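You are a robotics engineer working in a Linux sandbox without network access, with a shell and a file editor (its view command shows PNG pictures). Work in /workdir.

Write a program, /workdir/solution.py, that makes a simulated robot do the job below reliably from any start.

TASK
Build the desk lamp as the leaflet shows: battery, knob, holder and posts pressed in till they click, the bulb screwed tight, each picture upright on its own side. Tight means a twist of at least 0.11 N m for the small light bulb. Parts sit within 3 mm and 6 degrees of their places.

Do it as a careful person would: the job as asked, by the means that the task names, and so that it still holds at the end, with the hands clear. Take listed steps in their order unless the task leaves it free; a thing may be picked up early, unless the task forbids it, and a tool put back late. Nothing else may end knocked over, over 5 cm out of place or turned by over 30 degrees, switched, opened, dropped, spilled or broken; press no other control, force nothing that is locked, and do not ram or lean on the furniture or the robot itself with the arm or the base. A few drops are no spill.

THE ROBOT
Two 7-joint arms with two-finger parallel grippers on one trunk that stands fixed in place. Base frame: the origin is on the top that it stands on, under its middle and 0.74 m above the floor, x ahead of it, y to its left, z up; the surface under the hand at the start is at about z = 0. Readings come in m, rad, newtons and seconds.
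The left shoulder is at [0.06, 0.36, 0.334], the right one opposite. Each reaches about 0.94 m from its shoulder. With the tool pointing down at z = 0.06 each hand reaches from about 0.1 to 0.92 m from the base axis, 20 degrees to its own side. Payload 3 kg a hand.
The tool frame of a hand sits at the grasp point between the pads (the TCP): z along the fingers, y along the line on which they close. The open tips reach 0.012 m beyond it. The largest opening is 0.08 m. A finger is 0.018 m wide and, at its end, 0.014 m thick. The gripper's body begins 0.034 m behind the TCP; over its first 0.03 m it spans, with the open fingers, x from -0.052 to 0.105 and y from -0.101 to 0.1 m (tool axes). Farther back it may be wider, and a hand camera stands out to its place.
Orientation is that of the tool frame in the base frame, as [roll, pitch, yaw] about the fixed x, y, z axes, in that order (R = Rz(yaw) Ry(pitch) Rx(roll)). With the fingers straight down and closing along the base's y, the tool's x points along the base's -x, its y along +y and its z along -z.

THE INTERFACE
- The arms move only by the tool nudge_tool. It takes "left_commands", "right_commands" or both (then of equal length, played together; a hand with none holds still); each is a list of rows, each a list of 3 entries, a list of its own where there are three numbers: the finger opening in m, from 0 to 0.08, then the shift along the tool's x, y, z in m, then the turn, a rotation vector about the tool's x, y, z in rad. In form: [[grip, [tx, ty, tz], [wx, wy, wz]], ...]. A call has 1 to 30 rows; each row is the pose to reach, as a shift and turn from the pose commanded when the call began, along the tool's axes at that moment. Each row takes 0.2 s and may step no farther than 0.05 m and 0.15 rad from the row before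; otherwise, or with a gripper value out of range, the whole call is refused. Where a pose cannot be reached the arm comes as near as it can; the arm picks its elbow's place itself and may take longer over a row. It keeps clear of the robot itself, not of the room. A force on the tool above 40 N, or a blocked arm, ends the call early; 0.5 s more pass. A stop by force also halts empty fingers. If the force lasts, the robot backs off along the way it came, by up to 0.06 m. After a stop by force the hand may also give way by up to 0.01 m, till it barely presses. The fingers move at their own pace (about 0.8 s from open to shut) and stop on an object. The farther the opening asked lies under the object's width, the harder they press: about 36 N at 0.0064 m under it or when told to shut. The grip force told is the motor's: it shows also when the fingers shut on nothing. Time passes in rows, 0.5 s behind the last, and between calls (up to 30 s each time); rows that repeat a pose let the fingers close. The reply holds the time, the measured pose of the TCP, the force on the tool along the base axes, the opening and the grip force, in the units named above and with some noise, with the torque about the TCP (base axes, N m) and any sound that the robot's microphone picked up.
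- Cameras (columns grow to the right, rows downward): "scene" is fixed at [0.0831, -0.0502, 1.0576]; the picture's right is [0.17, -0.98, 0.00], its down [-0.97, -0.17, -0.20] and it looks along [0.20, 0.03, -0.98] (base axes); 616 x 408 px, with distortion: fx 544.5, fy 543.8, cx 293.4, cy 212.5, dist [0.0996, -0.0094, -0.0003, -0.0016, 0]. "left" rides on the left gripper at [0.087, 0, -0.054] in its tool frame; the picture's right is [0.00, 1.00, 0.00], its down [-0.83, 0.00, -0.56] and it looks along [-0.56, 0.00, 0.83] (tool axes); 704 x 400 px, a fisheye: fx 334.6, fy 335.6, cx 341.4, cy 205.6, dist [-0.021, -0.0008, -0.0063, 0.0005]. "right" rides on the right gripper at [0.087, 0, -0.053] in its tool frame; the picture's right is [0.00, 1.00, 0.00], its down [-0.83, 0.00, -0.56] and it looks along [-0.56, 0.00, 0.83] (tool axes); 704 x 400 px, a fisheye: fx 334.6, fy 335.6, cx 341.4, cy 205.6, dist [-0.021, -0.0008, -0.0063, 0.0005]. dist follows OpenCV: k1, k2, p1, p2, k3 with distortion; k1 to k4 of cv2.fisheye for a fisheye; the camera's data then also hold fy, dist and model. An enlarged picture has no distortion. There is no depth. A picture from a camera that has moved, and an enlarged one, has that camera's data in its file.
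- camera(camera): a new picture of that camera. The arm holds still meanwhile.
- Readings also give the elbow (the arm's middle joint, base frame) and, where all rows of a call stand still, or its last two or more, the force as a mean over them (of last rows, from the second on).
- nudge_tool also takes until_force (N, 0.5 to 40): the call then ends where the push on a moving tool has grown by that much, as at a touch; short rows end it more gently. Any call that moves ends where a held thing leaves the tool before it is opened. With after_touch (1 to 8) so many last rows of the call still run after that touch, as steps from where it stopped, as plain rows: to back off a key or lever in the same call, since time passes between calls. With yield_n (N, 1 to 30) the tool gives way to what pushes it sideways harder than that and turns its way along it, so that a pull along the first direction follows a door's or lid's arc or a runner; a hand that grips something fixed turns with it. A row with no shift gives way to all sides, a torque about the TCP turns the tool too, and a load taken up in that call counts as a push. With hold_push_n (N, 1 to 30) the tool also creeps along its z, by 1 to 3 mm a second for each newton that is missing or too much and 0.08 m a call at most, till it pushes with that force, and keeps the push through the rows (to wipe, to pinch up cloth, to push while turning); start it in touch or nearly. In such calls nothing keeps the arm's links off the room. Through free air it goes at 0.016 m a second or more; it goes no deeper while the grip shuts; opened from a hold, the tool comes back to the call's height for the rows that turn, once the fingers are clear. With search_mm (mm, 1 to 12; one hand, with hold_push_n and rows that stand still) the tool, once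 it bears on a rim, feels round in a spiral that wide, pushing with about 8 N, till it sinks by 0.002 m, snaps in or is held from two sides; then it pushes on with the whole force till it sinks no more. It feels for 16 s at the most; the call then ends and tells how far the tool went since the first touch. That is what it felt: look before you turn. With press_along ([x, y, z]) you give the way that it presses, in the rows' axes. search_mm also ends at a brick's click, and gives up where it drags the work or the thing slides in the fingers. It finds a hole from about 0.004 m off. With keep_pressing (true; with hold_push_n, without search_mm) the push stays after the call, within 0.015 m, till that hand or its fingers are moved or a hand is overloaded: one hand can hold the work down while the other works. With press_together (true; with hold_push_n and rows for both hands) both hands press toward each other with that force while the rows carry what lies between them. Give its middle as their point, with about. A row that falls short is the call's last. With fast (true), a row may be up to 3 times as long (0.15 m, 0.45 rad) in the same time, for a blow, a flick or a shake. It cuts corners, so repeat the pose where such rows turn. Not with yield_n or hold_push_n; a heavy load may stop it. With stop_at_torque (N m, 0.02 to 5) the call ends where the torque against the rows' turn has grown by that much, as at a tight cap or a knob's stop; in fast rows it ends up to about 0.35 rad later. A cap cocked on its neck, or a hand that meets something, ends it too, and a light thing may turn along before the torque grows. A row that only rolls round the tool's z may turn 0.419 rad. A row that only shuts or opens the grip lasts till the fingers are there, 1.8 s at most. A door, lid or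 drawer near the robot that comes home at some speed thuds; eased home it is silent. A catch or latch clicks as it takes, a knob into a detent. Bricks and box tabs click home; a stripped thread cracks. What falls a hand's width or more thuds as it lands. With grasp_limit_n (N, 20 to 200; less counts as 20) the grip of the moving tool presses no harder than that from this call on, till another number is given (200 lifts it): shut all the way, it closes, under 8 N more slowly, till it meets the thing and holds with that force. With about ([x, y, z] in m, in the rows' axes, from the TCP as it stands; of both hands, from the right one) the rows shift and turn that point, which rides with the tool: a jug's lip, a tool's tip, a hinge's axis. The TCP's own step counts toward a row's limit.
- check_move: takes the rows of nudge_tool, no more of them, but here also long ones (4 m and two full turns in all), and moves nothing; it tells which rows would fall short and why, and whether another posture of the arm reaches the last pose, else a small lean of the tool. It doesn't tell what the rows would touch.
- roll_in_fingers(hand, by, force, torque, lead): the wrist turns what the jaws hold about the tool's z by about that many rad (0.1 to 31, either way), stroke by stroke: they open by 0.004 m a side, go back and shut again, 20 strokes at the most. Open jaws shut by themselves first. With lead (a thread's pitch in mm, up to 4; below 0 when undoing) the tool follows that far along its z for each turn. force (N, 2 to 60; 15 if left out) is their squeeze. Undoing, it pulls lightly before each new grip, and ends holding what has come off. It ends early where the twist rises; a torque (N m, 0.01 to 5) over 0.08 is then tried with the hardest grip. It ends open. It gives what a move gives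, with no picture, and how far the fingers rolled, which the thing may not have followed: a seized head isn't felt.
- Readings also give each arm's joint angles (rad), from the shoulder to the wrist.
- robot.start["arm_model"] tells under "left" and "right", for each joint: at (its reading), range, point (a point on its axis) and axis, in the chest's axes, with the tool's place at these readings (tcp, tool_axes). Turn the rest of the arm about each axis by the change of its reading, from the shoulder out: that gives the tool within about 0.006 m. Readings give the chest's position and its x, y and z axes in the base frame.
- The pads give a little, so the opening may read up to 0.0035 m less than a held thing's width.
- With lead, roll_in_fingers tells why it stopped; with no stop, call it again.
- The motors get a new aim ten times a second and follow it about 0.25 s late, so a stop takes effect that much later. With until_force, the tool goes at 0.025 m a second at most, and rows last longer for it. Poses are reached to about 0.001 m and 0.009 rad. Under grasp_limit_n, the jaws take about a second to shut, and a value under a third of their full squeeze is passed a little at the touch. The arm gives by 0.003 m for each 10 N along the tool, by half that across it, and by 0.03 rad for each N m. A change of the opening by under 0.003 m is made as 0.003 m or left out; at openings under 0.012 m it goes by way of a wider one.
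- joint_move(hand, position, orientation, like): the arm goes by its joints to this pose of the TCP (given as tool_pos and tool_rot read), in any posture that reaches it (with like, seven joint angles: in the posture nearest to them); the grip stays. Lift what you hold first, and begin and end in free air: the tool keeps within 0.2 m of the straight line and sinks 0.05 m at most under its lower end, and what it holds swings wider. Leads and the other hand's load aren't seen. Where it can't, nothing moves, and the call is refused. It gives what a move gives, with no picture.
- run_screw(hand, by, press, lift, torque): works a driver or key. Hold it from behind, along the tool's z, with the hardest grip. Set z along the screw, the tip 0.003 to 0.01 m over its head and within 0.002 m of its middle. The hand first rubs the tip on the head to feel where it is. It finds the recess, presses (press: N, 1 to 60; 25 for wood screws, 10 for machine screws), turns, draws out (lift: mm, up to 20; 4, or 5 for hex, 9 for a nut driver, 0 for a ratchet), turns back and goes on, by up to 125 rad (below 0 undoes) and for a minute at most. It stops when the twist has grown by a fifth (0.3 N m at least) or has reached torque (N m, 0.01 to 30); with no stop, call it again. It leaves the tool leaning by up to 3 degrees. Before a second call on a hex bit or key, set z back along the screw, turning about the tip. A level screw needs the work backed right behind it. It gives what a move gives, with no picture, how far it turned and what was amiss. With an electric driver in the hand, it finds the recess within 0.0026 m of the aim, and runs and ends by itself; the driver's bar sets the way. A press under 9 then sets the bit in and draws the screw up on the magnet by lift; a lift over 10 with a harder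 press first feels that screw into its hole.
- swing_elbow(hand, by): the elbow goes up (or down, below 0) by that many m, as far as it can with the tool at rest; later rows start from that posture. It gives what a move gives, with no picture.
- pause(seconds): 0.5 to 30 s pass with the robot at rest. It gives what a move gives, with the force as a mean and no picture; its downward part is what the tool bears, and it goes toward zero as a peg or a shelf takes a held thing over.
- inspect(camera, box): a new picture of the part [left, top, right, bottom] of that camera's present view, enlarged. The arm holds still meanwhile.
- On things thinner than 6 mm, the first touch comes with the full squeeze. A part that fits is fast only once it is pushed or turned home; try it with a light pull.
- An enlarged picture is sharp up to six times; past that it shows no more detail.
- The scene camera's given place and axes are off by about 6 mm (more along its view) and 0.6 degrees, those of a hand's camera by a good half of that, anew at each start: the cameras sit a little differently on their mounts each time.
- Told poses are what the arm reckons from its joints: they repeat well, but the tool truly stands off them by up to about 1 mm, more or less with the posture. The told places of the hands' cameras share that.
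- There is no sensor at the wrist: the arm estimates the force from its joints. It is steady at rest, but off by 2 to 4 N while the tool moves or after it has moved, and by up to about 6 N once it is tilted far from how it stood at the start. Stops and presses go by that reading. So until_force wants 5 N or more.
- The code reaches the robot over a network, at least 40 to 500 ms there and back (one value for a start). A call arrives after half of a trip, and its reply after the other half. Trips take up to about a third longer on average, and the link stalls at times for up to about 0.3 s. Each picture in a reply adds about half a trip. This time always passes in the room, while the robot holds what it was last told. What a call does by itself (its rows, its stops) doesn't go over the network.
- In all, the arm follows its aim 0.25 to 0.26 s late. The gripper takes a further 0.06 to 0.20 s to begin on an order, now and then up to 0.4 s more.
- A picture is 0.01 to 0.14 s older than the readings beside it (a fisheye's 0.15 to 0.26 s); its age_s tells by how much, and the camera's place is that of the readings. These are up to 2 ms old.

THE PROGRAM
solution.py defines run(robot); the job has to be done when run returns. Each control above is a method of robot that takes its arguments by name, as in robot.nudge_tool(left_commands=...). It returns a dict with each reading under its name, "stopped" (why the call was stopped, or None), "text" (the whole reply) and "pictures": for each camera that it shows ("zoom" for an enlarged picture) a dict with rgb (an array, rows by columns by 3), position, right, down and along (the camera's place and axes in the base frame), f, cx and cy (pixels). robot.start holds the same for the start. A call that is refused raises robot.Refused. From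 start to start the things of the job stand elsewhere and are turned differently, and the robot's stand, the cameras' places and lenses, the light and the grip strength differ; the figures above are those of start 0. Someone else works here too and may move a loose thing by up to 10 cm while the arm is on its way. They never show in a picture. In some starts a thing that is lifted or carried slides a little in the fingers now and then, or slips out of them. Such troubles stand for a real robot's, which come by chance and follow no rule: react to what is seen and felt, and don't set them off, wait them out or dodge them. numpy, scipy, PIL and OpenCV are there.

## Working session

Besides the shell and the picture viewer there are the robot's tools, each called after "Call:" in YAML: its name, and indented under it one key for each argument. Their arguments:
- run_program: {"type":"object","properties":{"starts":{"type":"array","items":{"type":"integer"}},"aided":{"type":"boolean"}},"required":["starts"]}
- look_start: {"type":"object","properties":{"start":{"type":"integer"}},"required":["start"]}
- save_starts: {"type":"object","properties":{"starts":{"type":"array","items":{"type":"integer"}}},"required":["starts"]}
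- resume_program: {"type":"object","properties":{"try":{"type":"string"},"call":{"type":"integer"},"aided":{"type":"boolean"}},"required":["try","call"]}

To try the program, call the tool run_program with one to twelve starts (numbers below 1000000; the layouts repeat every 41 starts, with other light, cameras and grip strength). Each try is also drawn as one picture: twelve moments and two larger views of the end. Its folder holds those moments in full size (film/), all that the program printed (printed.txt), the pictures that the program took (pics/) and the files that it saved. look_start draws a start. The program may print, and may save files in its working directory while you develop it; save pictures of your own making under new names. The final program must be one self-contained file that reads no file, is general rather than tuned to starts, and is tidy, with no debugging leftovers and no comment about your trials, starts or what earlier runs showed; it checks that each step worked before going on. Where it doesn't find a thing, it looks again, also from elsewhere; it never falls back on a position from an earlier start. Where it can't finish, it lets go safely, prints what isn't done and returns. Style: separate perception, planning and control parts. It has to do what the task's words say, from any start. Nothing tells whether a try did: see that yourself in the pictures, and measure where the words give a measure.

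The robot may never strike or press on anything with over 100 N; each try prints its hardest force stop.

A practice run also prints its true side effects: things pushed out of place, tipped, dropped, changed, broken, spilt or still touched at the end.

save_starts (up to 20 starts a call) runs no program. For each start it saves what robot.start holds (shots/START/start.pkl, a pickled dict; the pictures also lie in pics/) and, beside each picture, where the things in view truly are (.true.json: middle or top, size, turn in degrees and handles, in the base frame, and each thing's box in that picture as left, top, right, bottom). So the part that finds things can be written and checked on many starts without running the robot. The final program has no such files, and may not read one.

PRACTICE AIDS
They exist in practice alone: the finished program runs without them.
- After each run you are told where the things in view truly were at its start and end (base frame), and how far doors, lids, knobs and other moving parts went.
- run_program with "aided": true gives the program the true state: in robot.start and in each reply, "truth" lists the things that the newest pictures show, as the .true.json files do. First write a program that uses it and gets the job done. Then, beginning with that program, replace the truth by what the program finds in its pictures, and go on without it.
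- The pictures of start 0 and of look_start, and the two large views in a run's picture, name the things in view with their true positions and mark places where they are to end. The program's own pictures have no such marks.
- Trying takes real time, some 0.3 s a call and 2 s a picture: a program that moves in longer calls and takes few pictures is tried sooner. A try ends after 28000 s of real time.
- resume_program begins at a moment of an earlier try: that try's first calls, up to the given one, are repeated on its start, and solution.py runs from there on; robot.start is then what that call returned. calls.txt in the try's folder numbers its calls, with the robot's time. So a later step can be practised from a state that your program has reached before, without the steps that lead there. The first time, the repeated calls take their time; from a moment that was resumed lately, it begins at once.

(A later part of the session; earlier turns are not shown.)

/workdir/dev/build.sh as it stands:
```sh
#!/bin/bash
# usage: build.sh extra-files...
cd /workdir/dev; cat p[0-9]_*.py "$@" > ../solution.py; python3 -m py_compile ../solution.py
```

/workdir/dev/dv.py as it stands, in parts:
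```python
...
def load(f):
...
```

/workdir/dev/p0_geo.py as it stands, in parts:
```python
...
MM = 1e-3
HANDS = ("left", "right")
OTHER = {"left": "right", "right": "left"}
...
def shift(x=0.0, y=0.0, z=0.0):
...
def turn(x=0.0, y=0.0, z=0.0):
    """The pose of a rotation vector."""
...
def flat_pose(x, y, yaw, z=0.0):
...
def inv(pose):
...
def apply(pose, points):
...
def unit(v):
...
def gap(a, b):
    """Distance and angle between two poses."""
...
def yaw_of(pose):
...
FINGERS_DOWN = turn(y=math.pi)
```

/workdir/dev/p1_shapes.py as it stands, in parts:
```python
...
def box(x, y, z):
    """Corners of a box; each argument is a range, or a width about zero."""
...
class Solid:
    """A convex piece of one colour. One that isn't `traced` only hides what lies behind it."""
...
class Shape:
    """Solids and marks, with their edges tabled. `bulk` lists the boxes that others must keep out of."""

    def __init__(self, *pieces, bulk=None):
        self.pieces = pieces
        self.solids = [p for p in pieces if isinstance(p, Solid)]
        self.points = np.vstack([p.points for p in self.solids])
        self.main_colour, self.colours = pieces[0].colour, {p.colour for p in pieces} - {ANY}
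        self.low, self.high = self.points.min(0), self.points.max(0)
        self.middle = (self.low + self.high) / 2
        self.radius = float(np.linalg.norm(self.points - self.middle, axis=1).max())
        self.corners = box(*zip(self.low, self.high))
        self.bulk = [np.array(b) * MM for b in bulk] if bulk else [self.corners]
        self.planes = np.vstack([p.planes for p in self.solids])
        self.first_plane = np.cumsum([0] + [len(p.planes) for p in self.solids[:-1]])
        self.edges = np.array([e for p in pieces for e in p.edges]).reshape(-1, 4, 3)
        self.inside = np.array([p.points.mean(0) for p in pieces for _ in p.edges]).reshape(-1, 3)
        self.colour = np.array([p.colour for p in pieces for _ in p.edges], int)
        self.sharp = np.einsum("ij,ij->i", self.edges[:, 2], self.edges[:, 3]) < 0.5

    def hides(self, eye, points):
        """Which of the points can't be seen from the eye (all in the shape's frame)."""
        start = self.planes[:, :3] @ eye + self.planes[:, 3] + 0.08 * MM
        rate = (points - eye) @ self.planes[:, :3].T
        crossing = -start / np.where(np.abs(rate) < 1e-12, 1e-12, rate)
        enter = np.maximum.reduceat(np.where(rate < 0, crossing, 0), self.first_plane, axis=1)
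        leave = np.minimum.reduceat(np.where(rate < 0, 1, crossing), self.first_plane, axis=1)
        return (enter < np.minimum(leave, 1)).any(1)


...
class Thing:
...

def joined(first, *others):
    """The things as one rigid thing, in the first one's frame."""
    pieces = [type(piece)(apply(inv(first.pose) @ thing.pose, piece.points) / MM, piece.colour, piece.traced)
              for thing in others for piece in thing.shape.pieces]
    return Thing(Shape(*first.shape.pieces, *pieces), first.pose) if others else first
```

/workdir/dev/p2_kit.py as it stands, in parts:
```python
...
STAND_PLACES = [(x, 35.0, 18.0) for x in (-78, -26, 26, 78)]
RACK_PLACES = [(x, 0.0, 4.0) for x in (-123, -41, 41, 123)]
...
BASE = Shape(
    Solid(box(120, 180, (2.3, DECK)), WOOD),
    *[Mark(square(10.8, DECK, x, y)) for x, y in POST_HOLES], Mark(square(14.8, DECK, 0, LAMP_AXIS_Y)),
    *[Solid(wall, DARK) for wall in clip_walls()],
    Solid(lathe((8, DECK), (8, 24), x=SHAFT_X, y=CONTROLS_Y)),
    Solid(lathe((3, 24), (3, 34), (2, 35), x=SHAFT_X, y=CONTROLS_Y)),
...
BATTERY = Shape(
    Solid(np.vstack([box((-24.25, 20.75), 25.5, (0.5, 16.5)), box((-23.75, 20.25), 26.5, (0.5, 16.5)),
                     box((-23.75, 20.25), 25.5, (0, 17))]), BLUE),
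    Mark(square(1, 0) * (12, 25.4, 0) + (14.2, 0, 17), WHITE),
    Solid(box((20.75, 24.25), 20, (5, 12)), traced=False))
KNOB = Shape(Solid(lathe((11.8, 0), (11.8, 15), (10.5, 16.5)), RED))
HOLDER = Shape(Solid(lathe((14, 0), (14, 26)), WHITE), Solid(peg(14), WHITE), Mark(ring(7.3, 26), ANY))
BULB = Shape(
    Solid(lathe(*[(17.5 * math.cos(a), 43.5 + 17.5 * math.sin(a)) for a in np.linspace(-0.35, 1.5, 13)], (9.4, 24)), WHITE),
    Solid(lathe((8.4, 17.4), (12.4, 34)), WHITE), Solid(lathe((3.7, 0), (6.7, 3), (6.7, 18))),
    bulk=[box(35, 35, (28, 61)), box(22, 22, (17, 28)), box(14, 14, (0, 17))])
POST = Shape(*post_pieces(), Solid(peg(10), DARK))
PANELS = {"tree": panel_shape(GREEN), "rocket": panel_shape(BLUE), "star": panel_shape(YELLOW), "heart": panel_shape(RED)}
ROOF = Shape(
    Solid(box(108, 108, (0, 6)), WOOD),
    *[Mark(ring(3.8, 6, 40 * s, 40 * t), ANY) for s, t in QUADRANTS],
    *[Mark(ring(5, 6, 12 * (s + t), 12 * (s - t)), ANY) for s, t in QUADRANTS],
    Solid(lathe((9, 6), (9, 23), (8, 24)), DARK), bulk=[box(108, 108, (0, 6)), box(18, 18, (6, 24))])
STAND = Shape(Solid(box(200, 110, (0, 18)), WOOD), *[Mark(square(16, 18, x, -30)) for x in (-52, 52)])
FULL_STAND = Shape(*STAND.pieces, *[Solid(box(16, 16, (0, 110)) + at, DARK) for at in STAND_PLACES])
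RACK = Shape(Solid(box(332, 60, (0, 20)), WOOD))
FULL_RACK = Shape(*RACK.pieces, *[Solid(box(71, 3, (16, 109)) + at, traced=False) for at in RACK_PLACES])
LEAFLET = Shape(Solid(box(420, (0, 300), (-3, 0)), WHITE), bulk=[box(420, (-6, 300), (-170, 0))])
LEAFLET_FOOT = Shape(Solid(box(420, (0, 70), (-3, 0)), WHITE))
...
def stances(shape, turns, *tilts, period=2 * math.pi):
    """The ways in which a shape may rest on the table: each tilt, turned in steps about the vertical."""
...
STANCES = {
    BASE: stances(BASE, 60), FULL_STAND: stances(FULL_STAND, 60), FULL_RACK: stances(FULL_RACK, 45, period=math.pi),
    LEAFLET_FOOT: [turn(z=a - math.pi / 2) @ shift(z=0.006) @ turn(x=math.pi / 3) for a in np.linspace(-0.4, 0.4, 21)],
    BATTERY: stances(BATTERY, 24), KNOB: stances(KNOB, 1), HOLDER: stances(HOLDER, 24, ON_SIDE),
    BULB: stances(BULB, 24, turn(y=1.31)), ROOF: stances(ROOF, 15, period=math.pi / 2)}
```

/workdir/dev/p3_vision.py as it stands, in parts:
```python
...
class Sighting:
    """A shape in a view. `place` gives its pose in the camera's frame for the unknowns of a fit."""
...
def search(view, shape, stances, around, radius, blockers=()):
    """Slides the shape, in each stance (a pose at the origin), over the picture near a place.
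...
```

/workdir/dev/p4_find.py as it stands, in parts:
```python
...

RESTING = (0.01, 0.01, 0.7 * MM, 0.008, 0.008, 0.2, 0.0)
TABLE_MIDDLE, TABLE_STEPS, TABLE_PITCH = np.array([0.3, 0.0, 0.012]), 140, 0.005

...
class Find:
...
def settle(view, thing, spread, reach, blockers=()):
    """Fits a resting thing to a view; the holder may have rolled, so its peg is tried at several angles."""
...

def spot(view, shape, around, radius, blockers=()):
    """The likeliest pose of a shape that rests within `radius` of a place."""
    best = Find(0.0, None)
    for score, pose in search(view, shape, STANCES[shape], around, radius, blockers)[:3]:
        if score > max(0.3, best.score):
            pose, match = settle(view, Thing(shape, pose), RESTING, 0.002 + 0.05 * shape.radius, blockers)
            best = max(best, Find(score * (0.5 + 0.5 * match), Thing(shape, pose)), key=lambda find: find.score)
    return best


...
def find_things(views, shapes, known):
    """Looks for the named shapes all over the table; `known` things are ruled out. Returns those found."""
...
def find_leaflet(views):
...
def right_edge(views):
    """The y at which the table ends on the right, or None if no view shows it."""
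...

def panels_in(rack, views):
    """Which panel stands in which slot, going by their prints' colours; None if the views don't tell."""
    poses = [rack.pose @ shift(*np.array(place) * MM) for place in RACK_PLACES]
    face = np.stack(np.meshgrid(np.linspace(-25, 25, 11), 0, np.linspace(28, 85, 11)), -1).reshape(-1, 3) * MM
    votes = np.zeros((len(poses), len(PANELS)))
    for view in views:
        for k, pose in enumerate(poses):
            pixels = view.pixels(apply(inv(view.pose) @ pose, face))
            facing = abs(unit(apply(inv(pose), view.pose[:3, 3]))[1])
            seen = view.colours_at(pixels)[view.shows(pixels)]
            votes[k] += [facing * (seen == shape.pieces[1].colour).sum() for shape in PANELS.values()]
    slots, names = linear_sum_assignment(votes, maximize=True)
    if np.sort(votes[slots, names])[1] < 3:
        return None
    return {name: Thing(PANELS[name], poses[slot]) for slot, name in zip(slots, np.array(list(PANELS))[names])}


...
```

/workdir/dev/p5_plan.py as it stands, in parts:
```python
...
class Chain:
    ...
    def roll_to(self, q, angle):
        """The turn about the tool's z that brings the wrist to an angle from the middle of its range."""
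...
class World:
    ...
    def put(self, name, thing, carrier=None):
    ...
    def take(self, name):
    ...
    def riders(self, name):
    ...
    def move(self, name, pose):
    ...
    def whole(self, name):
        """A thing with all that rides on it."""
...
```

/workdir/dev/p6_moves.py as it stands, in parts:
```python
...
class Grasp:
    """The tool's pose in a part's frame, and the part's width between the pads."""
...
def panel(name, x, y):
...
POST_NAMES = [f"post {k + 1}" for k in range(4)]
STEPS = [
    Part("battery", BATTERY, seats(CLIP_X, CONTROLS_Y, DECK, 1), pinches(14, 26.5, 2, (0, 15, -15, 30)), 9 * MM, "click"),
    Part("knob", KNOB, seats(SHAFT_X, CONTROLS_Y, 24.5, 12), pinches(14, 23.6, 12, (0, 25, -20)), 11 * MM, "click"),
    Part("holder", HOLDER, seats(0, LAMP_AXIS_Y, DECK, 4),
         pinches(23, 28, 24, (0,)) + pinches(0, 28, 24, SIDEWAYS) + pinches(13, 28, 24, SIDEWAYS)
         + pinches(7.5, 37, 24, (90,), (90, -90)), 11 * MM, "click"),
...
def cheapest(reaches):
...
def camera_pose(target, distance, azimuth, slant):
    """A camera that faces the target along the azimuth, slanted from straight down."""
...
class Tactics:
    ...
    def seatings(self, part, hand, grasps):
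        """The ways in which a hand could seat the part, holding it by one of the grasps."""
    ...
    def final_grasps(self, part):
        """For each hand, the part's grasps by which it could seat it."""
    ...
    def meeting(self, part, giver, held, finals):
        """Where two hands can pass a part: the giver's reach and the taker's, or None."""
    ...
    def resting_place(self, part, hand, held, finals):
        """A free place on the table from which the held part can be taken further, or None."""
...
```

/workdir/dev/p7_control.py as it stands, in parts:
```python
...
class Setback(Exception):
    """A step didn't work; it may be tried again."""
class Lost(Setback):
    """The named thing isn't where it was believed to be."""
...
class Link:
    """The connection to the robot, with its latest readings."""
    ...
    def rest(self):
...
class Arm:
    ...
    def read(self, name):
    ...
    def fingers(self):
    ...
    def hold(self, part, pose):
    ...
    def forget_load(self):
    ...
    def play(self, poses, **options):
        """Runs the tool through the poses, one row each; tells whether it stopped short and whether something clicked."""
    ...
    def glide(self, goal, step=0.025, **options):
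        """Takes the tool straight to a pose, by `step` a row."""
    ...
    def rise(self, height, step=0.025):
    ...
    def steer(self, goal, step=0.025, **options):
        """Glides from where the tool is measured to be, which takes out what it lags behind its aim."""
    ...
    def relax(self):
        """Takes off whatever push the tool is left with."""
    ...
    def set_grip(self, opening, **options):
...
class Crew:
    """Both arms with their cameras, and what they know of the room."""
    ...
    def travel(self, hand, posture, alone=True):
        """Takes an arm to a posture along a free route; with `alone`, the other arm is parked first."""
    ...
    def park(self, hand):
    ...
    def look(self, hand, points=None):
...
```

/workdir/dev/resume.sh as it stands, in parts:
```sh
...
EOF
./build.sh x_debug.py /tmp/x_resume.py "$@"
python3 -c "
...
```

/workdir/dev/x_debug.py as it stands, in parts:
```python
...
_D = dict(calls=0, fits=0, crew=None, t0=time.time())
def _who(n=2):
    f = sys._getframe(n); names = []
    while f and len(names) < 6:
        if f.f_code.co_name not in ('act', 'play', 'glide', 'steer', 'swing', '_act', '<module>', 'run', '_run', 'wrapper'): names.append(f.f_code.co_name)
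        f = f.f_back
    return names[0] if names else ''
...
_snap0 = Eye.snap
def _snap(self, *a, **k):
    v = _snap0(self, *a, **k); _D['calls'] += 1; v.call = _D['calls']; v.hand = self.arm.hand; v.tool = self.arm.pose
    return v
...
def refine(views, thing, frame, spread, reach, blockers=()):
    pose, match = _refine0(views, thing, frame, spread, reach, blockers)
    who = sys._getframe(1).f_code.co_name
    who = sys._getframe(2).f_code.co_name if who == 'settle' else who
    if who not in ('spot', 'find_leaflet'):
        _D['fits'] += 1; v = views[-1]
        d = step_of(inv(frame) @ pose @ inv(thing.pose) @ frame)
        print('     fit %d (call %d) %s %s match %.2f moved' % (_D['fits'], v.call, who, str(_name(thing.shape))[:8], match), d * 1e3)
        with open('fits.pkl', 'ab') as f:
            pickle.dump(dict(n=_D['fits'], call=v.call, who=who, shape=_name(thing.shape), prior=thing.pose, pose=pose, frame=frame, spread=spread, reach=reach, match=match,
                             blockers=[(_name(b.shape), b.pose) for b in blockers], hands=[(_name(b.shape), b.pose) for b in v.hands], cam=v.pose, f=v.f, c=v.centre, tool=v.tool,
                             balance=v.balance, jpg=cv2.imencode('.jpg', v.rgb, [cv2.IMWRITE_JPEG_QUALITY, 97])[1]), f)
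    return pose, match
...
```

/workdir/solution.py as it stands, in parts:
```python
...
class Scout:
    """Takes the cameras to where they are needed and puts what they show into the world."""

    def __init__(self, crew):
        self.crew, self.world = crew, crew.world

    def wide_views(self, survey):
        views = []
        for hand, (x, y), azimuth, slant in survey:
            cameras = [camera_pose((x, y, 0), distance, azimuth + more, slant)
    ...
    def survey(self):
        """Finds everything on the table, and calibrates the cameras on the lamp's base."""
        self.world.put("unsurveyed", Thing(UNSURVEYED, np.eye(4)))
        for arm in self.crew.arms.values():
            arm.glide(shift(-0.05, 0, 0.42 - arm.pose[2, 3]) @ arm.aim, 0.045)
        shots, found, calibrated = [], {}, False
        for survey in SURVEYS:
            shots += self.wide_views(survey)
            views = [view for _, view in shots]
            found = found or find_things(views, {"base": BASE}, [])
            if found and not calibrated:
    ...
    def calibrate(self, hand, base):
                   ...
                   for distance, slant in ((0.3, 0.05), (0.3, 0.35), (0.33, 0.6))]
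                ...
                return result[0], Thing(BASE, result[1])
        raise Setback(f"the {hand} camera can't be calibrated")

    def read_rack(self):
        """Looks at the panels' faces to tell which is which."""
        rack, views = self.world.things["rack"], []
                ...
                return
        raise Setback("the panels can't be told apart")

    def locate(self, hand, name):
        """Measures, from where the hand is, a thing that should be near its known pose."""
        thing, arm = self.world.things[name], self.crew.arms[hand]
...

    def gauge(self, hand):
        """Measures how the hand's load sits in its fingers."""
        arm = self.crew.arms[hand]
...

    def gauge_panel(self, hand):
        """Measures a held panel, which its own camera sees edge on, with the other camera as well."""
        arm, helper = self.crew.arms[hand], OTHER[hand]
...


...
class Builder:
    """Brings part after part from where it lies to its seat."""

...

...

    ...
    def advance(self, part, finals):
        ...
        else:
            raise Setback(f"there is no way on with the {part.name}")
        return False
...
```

```bash
cd /workdir/dev; python3 - <<'EOF'
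s=open('p4_find.py').read()
s=s.replace('''def spot(view, shape, around, radius, blockers=()):
    """The likeliest pose of a shape that rests within `radius` of a place."""
    best = Find(0.0, None)
    for score, pose in search(view, shape, STANCES[shape], around, radius, blockers)[:3]:
''','''def spot(view, shape, around, radius, blockers=()):
    """The likeliest pose of a shape that rests within `radius` of a place."""
    best = Find(0.0, None)
    for score, pose in search(view, shape, STANCES[shape.kind], around, radius, blockers)[:3]:
''')
s=s.replace('''def panels_in(rack, views):
    """Which panel stands in which slot, going by their prints' colours; None if the views don't tell."""
''','''def panels_in(rack, views, names):
    """In which slot each of the named panels stands, going by their prints' colours; None if the views don't tell."""
''')
s=s.replace("np.zeros((len(poses), len(PANELS)))","np.zeros((len(poses), len(names)))")
s=s.replace("(seen == shape.pieces[1].colour).sum() for shape in PANELS.values()]","(seen == PANELS[name].pieces[1].colour).sum() for name in names]")
s=s.replace('''    slots, names = linear_sum_assignment(votes, maximize=True)
    if np.sort(votes[slots, names])[1] < 3:
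        return None
    return {name: Thing(PANELS[name], poses[slot]) for slot, name in zip(slots, np.array(list(PANELS))[names])}
''','''    slots, which = linear_sum_assignment(votes, maximize=True)
    if (votes[slots, which] < 3).sum() > (len(names) == len(poses)):
        return None
    return {names[k]: Thing(PANELS[names[k]], poses[slot]) for slot, k in zip(slots, which)}


def posts_in(stand, views, names):
    """The named posts, in those of the stand's places that look most like holding one."""
    posts = [Thing(POST, stand.pose @ shift(*np.array(place) * MM)) for place in STAND_PLACES]
    if len(names) < len(posts):
        posts.sort(key=lambda post: -refine(views, post, post.pose, NEARLY, 0.003, [stand])[1])
    return dict(zip(names, posts))
''')
s=s.replace('''RESTING = (0.01, 0.01, 0.7 * MM, 0.008, 0.008, 0.2, 0.0)
''','''# By how much a thing may be off what is believed: along x, y, z, about x, y, z, and about its own axis.
RESTING = (0.01, 0.01, 0.7 * MM, 0.008, 0.008, 0.2, 0.0)
NEARLY = (0.004, 0.004, 0.8 * MM, 0.008, 0.008, 0.05, 0.0)
SEATED = (0.001, 0.001, 0.003, 0.03, 0.03, 0.03, 0.0)
IN_HAND = (0.002, 0.4 * MM, 0.002, 0.012, 0.05, 0.02, 0.0)
''')
s+='''

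def in_fingers(view, held, tool):
    """Fits a held thing, which may have slid or swung between the pads; returns its pose and how well it matches."""
    def match(pose):
        return Sighting(view, held.shape, lambda _: inv(view.pose) @ pose).match(None)

    slips = [tool @ shift(x * MM, 0, z * MM) @ turn(y=angle) @ inv(tool) @ held.pose
             for x in (-3, 0, 3) for z in np.arange(-6, 13, 2) for angle in np.arange(-0.24, 0.25, 0.06)]
    best = refine([view], held, tool, IN_HAND, 0.002)
    for pose in sorted(slips, key=match)[-2:]:
        other = refine([view], Thing(held.shape, pose), tool, IN_HAND, 0.002)
        best = other if other[1] > best[1] + 0.03 else best
    return best
'''
open('p4_find.py','w').write(s)

s=open('p1_shapes.py').read()
s=s.replace('''    """Solids and marks, with their edges tabled. `bulk` lists the boxes that others must keep out of."""

    def __init__(self, *pieces, bulk=None):
        self.pieces = pieces
''','''    """Solids and marks, with their edges tabled.

    `bulk` lists the boxes that others must keep out of; `kind` is the shape that this one is built on."""

    def __init__(self, *pieces, bulk=None, kind=None):
        self.pieces, self.kind = pieces, kind or self
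''')
s=s.replace("Thing(Shape(*first.shape.pieces, *pieces), first.pose)","Thing(Shape(*first.shape.pieces, *pieces, kind=first.shape), first.pose)")
open('p1_shapes.py','w').write(s)

s=open('p2_kit.py').read()
s=s.replace("for at in STAND_PLACES])\n","for at in STAND_PLACES], kind=STAND)\n").replace("for at in RACK_PLACES])\n","for at in RACK_PLACES], kind=RACK)\n")
s=s.replace("FULL_STAND: stances(FULL_STAND, 60), FULL_RACK: stances(FULL_RACK, 45, period=math.pi)","STAND: stances(STAND, 60), RACK: stances(RACK, 45, period=math.pi)")
open('p2_kit.py','w').write(s)
EOF
cat > p8_scout.py <<'EOF'


# ======================================================================================
# Control: looking round, and keeping track of things
# ======================================================================================

UNSURVEYED = Shape(Solid(box((100, 800), 1100, (0, 270))),
                   bulk=[box((100, 560), 1100, (0, 135)), box((560, 800), 1100, (0, 270))])
LOOSE = {"base": BASE, "stand": FULL_STAND, "rack": FULL_RACK, "roof": ROOF,
         "battery": BATTERY, "knob": KNOB, "holder": HOLDER, "bulb": BULB}
# Hand, the place that it looks at, and the azimuth and slant of its view.
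SURVEYS = [
    [("right", (0.33, -0.25), 0.0, 0.0), ("right", (0.43, -0.05), 0.0, 0.2),
     ("left", (0.43, 0.1), 0.0, 0.2), ("left", (0.33, 0.33), 0.0, 0.0)],
    [("left", (0.2, 0.1), -1.6, 0.3), ("right", (0.2, -0.1), 1.6, 0.3),
     ("right", (0.42, -0.3), -1.2, 0.4), ("left", (0.42, 0.3), 1.2, 0.4)]]


class Scout:
    """Takes the cameras to where they are needed and puts what they show into the world."""

    def __init__(self, crew):
        self.crew, self.world = crew, crew.world

    def wide_views(self, survey):
        """Views of the table from high up; a hand that holds something leaves its share to the other."""
        views = []
        for hand, (x, y), azimuth, slant in survey:
            hand = OTHER[hand] if self.crew.arms[hand].part else hand
            cameras = [camera_pose((x, y, 0), distance, azimuth + more, slant)
                       for distance in (0.55, 0.5) for more in (0, 0.4, -0.4)]
            for _, _, posture in self.crew.vantages(hand, cameras)[:1]:
                self.crew.travel(hand, posture)
                views.append(self.crew.look(hand))
        return views

    def search_table(self, shapes, needed):
        """Looks for the named shapes, from more sides if a needed one is missing; returns those found and the views."""
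        views, found = [], {}
        for survey in SURVEYS:
            views += self.wide_views(survey)
            found |= find_things(views, {n: s for n, s in shapes.items() if n not in found}, list(found.values()))
            if not (missing := [name for name in needed if name not in found]):
                return found, views
        raise Setback(f"not found: {', '.join(missing)}")

    def survey(self):
        """Calibrates the cameras on the lamp's base, then finds everything on the table."""
        self.world.put("unsurveyed", Thing(UNSURVEYED, np.eye(4)))
        for arm in self.crew.arms.values():
            arm.glide(shift(-0.05, 0, max(0.42 - arm.pose[2, 3], 0)) @ arm.aim, 0.045)
        base = self.search_table({"base": BASE}, ["base"])[0]["base"]
        for hand in HANDS:
            base = self.calibrate(hand, base)
        found, views = self.search_table(LOOSE, LOOSE)
        for name, thing in found.items():
            self.world.put(name, Thing(thing.shape.kind, thing.pose))
        for name, post in posts_in(found["stand"], views, POST_NAMES).items():
            self.world.put(name, post, "stand")
        self.world.right_wall = (right_edge(views) or self.world.right_wall) + 0.005
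        if leaflet := find_leaflet(views):
            self.world.put("leaflet", leaflet)
        self.read_rack(list(PANELS))
        self.world.take("unsurveyed")

    def resurvey(self):
        """Looks over the table again, for what has gone astray and for whatever else has been moved."""
        world = self.world
        needed = {world.carriers.get(name) or name for name in world.astray}
        shapes = {name: world.whole(name).shape for name in LOOSE if name in world.things and not world.carriers[name]}
        shapes |= {part.name: part.shape for part in STEPS if part.name in needed}
        found, views = self.search_table(shapes, needed)
        moved = [name for name, thing in found.items()
                 if name in needed or np.linalg.norm(thing.middle - world.whole(name).middle) > 0.008]
        for name in moved:
            world.move(name, found[name].pose) if name in world.things else world.put(name, found[name])
        if "stand" in moved:
            for name, post in posts_in(world.things["stand"], views, world.riders("stand")).items():
                world.put(name, post, "stand")
        if "rack" in moved and world.riders("rack"):
            self.read_rack(world.riders("rack"))
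        world.astray.clear()

    def calibrate(self, hand, base):
        """Views the base from several sides and corrects the camera's mount by it; returns the base as measured."""
        cameras = [camera_pose(base.middle, distance, azimuth, slant) for azimuth in np.arange(-3, 3.2, 0.4)
                   for distance, slant in ((0.3, 0.05), (0.3, 0.35), (0.33, 0.6))]
        vantages, views = self.crew.vantages(hand, cameras), []
        for count in (4, 3, 3):
            chosen = []
            for _ in range(min(count, len(vantages))):
                taken = [view.pose for view in views] + [camera for _, camera, _ in chosen]
                novelty = [min([gap(camera, c)[1] + 5 * gap(camera, c)[0] for c in taken], default=0) - 1.5 * cost
                           for cost, camera, _ in vantages]
                chosen.append(vantages.pop(int(np.argmax(novelty))))
            for _, _, posture in sorted(chosen, key=lambda vantage: vantage[2][6]):
                self.crew.travel(hand, posture)
                views.append(self.crew.look(hand, base.corners))
            if result := calibrate(views, base):
                self.crew.eyes[hand].mount = self.crew.eyes[hand].mount @ result[0]
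                return Thing(BASE, result[1])
        raise Setback(f"the {hand} camera can't be calibrated")

    def read_rack(self, names):
        """Looks at the panels' faces to tell which is which."""
        rack, views = self.world.things["rack"], []
        cameras = [camera_pose(rack.middle, 0.42, yaw_of(rack.pose) + side + more, slant)
                   for side in (-math.pi / 2, math.pi / 2) for more in (0, 0.35, -0.35) for slant in (0.5, 0.75)]
        options = [(cost + camera[2, 3] * 5, hand, posture) for hand in HANDS if not self.crew.arms[hand].part
                   for cost, camera, posture in self.crew.vantages(hand, cameras)]
        for _, hand, posture in sorted(options, key=lambda option: option[0])[:4]:
            self.crew.travel(hand, posture)
            views.append(self.crew.look(hand, rack.corners))
            rack = Thing(RACK, refine(views, rack, rack.pose, NEARLY, 0.005)[0])
            if panels := panels_in(rack, views, names):
                self.world.put("rack", rack)
                for name, thing in panels.items():
                    self.world.put(name, thing, "rack")
                return
        raise Setback("the panels can't be told apart")

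    def locate(self, hand, name):
        """Measures, from where the hand is, a thing that should be near its known pose."""
        world, arm = self.world, self.crew.arms[hand]
        name = "rack" if world.carriers[name] == "rack" else name
        with_it = POST_NAMES if name == "base" and set(POST_NAMES) <= set(world.riders(name)) else []
        thing = joined(*[world.things[each] for each in (name, *with_it)])
        blockers = world.others(name, *with_it) + ([arm.held] if arm.part else [])
        pose, match = settle(self.crew.look(hand, thing.corners), thing, NEARLY, 0.004, blockers)
        if match < 0.55 and thing.shape in STANCES and not world.carriers[name]:
            view = self.crew.look(hand, thing.middle + box(*[0.1 + thing.shape.radius] * 2, 0.02))
            find = spot(view, thing.shape, thing.middle, 0.06, blockers)
            if find.score > 0.5:
                closer = settle(self.crew.look(hand, find.thing.corners), find.thing, NEARLY, 0.003, blockers)
                pose, match = closer if closer[1] > match else (pose, match)
        if match < 0.3:
            raise Lost(name)
        world.move(name, pose)

    def gauge(self, hand):
        """Measures how the hand's load sits in its fingers."""
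        arm = self.crew.arms[hand]
        pose, match = in_fingers(self.crew.look(hand, grown(arm.held, 0.006)), arm.held, arm.pose)
        if match < 0.3:
            raise Setback(f"the {arm.part.name} can't be made out in the fingers")
        arm.load.pose = inv(arm.pose) @ pose

    def gauge_panel(self, hand):
        """Measures a held panel, which its own camera sees edge on, with the other camera as well."""
        arm, helper = self.crew.arms[hand], OTHER[hand]
        held, lamp = arm.held, self.world.whole("base")
        self.face(helper, held)
        view = self.crew.look(helper, np.vstack([held.corners, lamp.corners]))
        seen, _ = refine([view], lamp, lamp.pose, (0.003,) * 3 + (0.006,) * 3 + (0,), 0.003, [held])
        view.pose = lamp.pose @ inv(seen) @ view.pose
        pose, _ = refine([view], held, arm.pose, (0.003, 0, 0.003, 0, 0.05, 0, 0), 0.008, [lamp])
        own = self.crew.look(hand, held.corners)
        pose, match = refine([view, own], Thing(held.shape, pose), arm.pose, (0.001, 0.3 * MM, 0.001, 0.008, 0.01, 0.008, 0), 1 * MM)
        if match < 0.5:
            raise Setback(f"the {arm.part.name} panel can't be made out in the fingers")
        arm.load.pose = inv(arm.pose) @ pose

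    def face(self, hand, panel):
        """Brings a camera to where it sees a panel's face and what lies under it, unless it is there already."""
        target, now = panel.middle - (0, 0, 0.05), self.crew.arms[hand].pose @ self.crew.eyes[hand].mount
        if unit(target - now[:3, 3]) @ now[:3, 2] > 0.98 and abs(now[:3, 2] @ panel.pose[:3, 1]) > 0.45:
            return
        cameras = [camera_pose(target, distance, yaw_of(panel.pose) + side + more, slant) for side in (-math.pi / 2, math.pi / 2)
                   for more in (0, 0.45, -0.45, 0.85, -0.85) for distance in (0.4, 0.5) for slant in (0.7, 0.9, 1.1)]
        vantages = self.crew.vantages(hand, cameras, alone=False)
        if not vantages:
            raise Setback(f"the {hand} camera can't get a view of the panel")
        _, _, posture = min(vantages, key=lambda v: v[0] - 4 * abs(v[1][:3, 2] @ panel.pose[:3, 1]))
        self.crew.travel(hand, posture, alone=False)

    def confirm(self, hand, name):
        """Makes sure that a part that was just let go stands at its seat."""
        thing, others = self.world.things[name], self.world.others(name)
        pose, match = refine([self.crew.look(hand, grown(thing, 0.006))], thing, thing.pose, SEATED, 0.003, others)
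        distance, angle = gap(thing.pose, pose)
        if match < 0.25 or distance > 0.003 or angle > 0.1:
            self.world.take(name)
            raise Lost(name, "doesn't stand at its seat")
EOF
cat > p9_build.py <<'EOF'


# ======================================================================================
# Control: building the lamp
# ======================================================================================

class Builder:
    """Brings part after part from where it lies to its seat."""

    TOUCH, PRESS, TWIST = 8.0, 32.0, 0.25
    HOME, PATIENCE = 1.5 * MM, 20
    FEELING = [(0, 0), (0, 0), (0.7, 0), (-0.7, 0), (0, 0.7), (0, -0.7), (1.4, 0), (-1.4, 0)]

    def __init__(self, robot):
        self.crew = Crew(robot)
        self.scout = Scout(self.crew)
        self.world, self.tactics, self.arms = self.crew.world, self.crew.tactics, self.crew.arms
        self.misses = 0

    def close_on(self, arm, part, grasp, pose):
        """Goes straight in to the grasp, shuts the fingers and makes sure that the part is between them."""
        tool = pose @ grasp.pose
        arm.grip = grasp.opening
        if (arm.steer(tool @ shift(z=-0.035), until_force=self.TOUCH).stopped
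                or arm.steer(tool, until_force=self.TOUCH).stopped):
            arm.glide(arm.aim @ shift(z=-0.04))
            raise Lost(part.name, "or something else was in the fingers' way")
        arm.set_grip(0.0)
        arm.link.rest()
        if not max(grasp.width - 0.0036, arm.EMPTY) < arm.width < grasp.width + 0.002:
            self.let_go(arm, grasp, tool @ shift(z=-0.06))
            raise Lost(part.name, "didn't come to lie between the fingers")
        in_hand = inv(arm.pose) @ pose
        in_hand[1, 3] -= apply(in_hand, grasp.pose[:3, 3])[1]
        arm.hold(part, in_hand)

    def let_go(self, arm, grasp, away):
        arm.forget_load()
        arm.set_grip(grasp.opening)
        arm.glide(away)

    def pick(self, part, reach):
        """Picks the part up, unless a close look shows that the reach has to be planned anew."""
        arm = self.arms[reach.hand]
        self.crew.travel(reach.hand, reach.posture)
        arm.set_grip(max(0.06, reach.grasp.opening))
        self.scout.locate(reach.hand, part.name)
        pose = self.world.things[part.name].pose
        distance, angle = gap(pose @ reach.grasp.pose, reach.tool)
        if distance < 0.005 and angle < 0.1:
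            self.close_on(arm, part, reach.grasp, pose)
            self.world.take(part.name)
            arm.rise(0.045, 0.012)

    def put_down(self, part, reach):
        arm = self.arms[reach.hand]
        self.crew.travel(reach.hand, reach.posture)
        self.scout.gauge(reach.hand)
        arm.steer(shift(z=-0.5 * MM) @ reach.pose @ inv(arm.load.pose), until_force=6.0)
        self.world.put(part.name, Thing(part.shape, reach.pose))
        self.let_go(arm, reach.grasp, arm.aim @ shift(z=-0.06))

    def hand_over(self, part, give, take):
        giver, taker = self.arms[give.hand], self.arms[take.hand]
        self.crew.travel(give.hand, give.posture)
        giver.steer(give.tool)
        self.crew.travel(take.hand, take.posture, alone=False)
        taker.set_grip(max(0.06, take.grasp.opening))
        self.scout.gauge(give.hand)
        view = self.crew.look(take.hand, grown(giver.held, 0.004))
        pose, match = refine([view], giver.held, giver.held.pose, (0.002,) * 3 + (0.01,) * 3 + (0,), 0.003)
        if match < 0.25:
            raise Setback(f"the {take.hand} camera doesn't make out the {part.name}")
        self.close_on(taker, part, take.grasp, pose)
        self.let_go(giver, give.grasp, giver.aim @ shift(z=-0.06))

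    def seat(self, part, reach):
        """Lines the part up over its seat, lowers it in, makes it fast and lets go."""
        arm = self.arms[reach.hand]
        seat = inv(self.world.things["base"].pose) @ reach.pose
        aside = shift(*np.array(self.FEELING[self.misses % len(self.FEELING)]) * MM)

        def over(height):
            return shift(z=height) @ self.world.things["base"].pose @ seat @ aside @ inv(arm.load.pose)

        def proud():
            return (inv(self.world.things["base"].pose @ seat) @ arm.held.pose)[2, 3]

        self.crew.travel(reach.hand, reach.posture)
        for height in (0.012, 0.003):
            self.scout.locate(arm.hand, "base")
            self.scout.gauge_panel(arm.hand) if part.fit == "slide" else self.scout.gauge(arm.hand)
            distance, angle = gap(over(0), reach.tool)
            if distance > 0.008 or angle > 0.1:
                return
            if arm.steer(over(part.entry + height), until_force=self.TOUCH).stopped:
                arm.rise(0.02)
                raise Setback(f"the {part.name} met something over its seat")
        arm.steer(over(part.entry + 0.001))
        clicked = arm.steer(over(-0.002), until_force=self.TOUCH).clicked
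        if part.fit == "click" and not clicked:
            clicked = arm.steer(over(-0.012), 0.002, until_force=self.PRESS).clicked
        arm.relax()
        if part.fit == "click" and not clicked:
            self.scout.gauge(arm.hand)
        if not clicked and proud() > (part.entry - 0.005 if part.fit == "screw" else self.HOME):
            self.misses += 1
            arm.glide(over(part.entry + 0.01))
            raise Setback(f"the {part.name} didn't go in")
        if part.fit == "screw":
            self.screw(arm, reach.grasp, self.world.things["base"].pose @ seat, proud())
        self.world.put(part.name, Thing(part.shape, self.world.things["base"].pose @ seat), "base")
        self.let_go(arm, reach.grasp, shift(z=0.06) @ arm.aim)
        if part.fit == "click" and not clicked:
            self.press_home(arm, part)
        self.scout.locate(arm.hand, "base")
        self.scout.confirm(OTHER[arm.hand] if part.fit == "slide" else arm.hand, part.name)

    def press_home(self, arm, part):
        """Presses on the top of a part that is all but in its seat, with the shut fingertips."""
        top = apply(self.world.things[part.name].pose, (0, 0, part.shape.high[2]))
        down = shift(*top) @ turn(z=yaw_of(arm.pose @ FINGERS_DOWN)) @ FINGERS_DOWN @ shift(z=-0.012)
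        arm.set_grip(0.0)
        arm.steer(down @ shift(z=-0.006), until_force=self.TOUCH)
        arm.steer(down @ shift(z=0.014), 0.002, until_force=36.0)
        arm.rise(0.06)
        arm.set_grip(0.04)

    def screw(self, arm, grasp, seat, proud):
        """Turns the bulb in, stroke by stroke, till the twist has risen twice running."""
        arm.forget_load()
        top = arm.pose[2, 3]
        grip_height = seat[2, 3] + proud + 46 * MM
        stops = 0
        for _ in range(14):
            sunk = top - arm.pose[2, 3] if stops or arm.grip == 0 else 0
            arm.set_grip(grasp.opening)
            yaw = yaw_of(arm.pose @ FINGERS_DOWN)
            axis = flat_pose(*seat[:2, 3], yaw, grip_height - sunk) @ FINGERS_DOWN
            arm.steer(axis @ turn(z=np.clip(arm.chain.roll_to(arm.joints, -1.7), -3, 3)))
            arm.set_grip(0.0)
            arm.link.rest()
            top = arm.pose[2, 3] + sunk
            stopped = any(arm.play([arm.aim @ turn(z=0.055 * (k + 1)) for k in range(27)],
                                   hold_push_n=12.0, stop_at_torque=self.TWIST).stopped for _ in range(2))
            arm.link.rest()
            arm.aim = arm.pose
            stops = stops + 1 if stopped else 0
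            if stops == 2:
                return
        raise Setback("the bulb doesn't come tight")

    def advance(self, part, finals):
        """Takes the part one step toward its seat."""
        arm = next((arm for arm in self.arms.values() if arm.part), None)
        if arm is None:
            step, reaches = self.pick, [self.tactics.pick(part, self.world.things[part.name].pose, finals)[0]]
        else:
            held = Grasp(inv(arm.load.pose), arm.width)
            if reach := cheapest(self.tactics.seatings(part, arm.hand, [held])):
                step, reaches = self.seat, [reach]
            elif meeting := self.tactics.meeting(part, arm.hand, held, finals):
                step, reaches = self.hand_over, meeting
            else:
                step, reaches = self.put_down, [self.tactics.resting_place(part, arm.hand, held, finals)]
        if reaches[0] is None:
            raise Setback(f"there is no way on with the {part.name}")
        try:
            step(part, *reaches)
        except Setback:
            self.tactics.tried += reaches
            raise

    def fit(self, part):
        """Works at one part, through setbacks, till it is seated."""
        self.misses, self.tactics.tried = 0, []
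        for _ in range(self.PATIENCE):
            try:
                if self.world.astray:
                    self.scout.resurvey()
                if self.world.carriers.get(part.name) == "base":
                    return
                self.advance(part, self.tactics.final_grasps(part))
            except Setback as setback:
                print(f"Setback: {setback}")
                if isinstance(setback, Lost) and not any(arm.part and arm.part.name == setback.name for arm in self.arms.values()):
                    self.world.astray.add(setback.name)
        raise Setback(f"the {part.name} couldn't be fitted")


def run(robot):
    builder = Builder(robot)
    builder.scout.survey()
    for part in STEPS:
        builder.fit(part)
    for hand in HANDS:
        builder.crew.park(hand)
EOF
python3 - <<'EOF'
s=open('p1_shapes.py').read()
s=s.replace('''def joined(first''','''def grown(thing, margin):
    """The corners of a thing's box, moved out by a margin."""
    shape = thing.shape
    return apply(thing.pose, shape.corners + margin * np.sign(shape.corners - shape.middle))


def joined(first''')
open('p1_shapes.py','w').write(s)
s=open('x_debug.py').read()
s=s.replace("if who not in ('spot', 'find_leaflet'):","who = 'gauge' if who == 'in_fingers' else who\n    if who not in ('spot', 'find_leaflet'):")
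s=s.replace("    v = _snap0(self, *a, **k); _D['calls'] += 1;","    v = _snap0(self, *a, **k); _D['calls'] += 1;")
s=s.replace("'<module>', 'run'","'rise', '_check', '<genexpr>', '<module>', 'run'")
s+='''
_init0 = Link.__init__
class _Spy:
    def __init__(self, robot): self.__dict__['r'] = robot
    def __getattr__(self, n): return getattr(self.r, n)
    def inspect(self, **a):
        r = self.r.inspect(**a)
        if r.get('truth'):
            with open('truth.pkl', 'ab') as f: pickle.dump((_D['calls'] + 1, r['truth']), f)
        return r
def _init(self, robot): _init0(self, _Spy(robot))
Link.__init__ = _init
'''
open('x_debug.py','w').write(s)
EOF
./build.sh x_debug.py; free -m
```

```text
               total        used        free      shared  buff/cache   available
Mem:            3984         357        3497          13         349        3626
Swap:              0           0           0
```

```bash
cd /workdir/dev; python3 - <<'EOF'
s=open('p9_build.py').read()
i=s.index('    def screw(self'); j=s.index('    def advance(self')
s=s[:i]+'''    def screw(self, arm, grasp, seat, proud):
        """Turns the bulb in, stroke by stroke, till the twist has risen twice running."""
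        arm.forget_load()
        stops = 0
        for _ in range(14):
            arm.set_grip(grasp.opening)
            axis = flat_pose(*seat[:2, 3], yaw_of(arm.pose @ FINGERS_DOWN), seat[2, 3] + proud + 46 * MM) @ FINGERS_DOWN
            axis = axis @ turn(z=np.clip(arm.chain.roll_to(arm.joints, -1.7), -3, 3))
            for _ in range(2):
                arm.steer(axis)
            arm.set_grip(0.0)
            arm.link.rest()
            proud -= arm.pose[2, 3]
            stopped = any(arm.play([arm.aim @ turn(z=0.055 * (k + 1)) for k in range(27)],
                                   hold_push_n=12.0, stop_at_torque=self.TWIST).stopped for _ in range(2))
            arm.link.rest()
            proud += arm.pose[2, 3]
            print("proud", proud)
            stops = stops + 1 if stopped else 0
            if stops == 2:
                return
        raise Setback("the bulb doesn't come tight")

'''+s[j:]
open('p9_build.py','w').write(s)
EOF
./build.sh x_debug.py; (while true; do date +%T; free -m | sed -n 2p; uptime; sleep 60; done > /tmp/mon.txt 2>&1 &)
```

```text
(no output)
```

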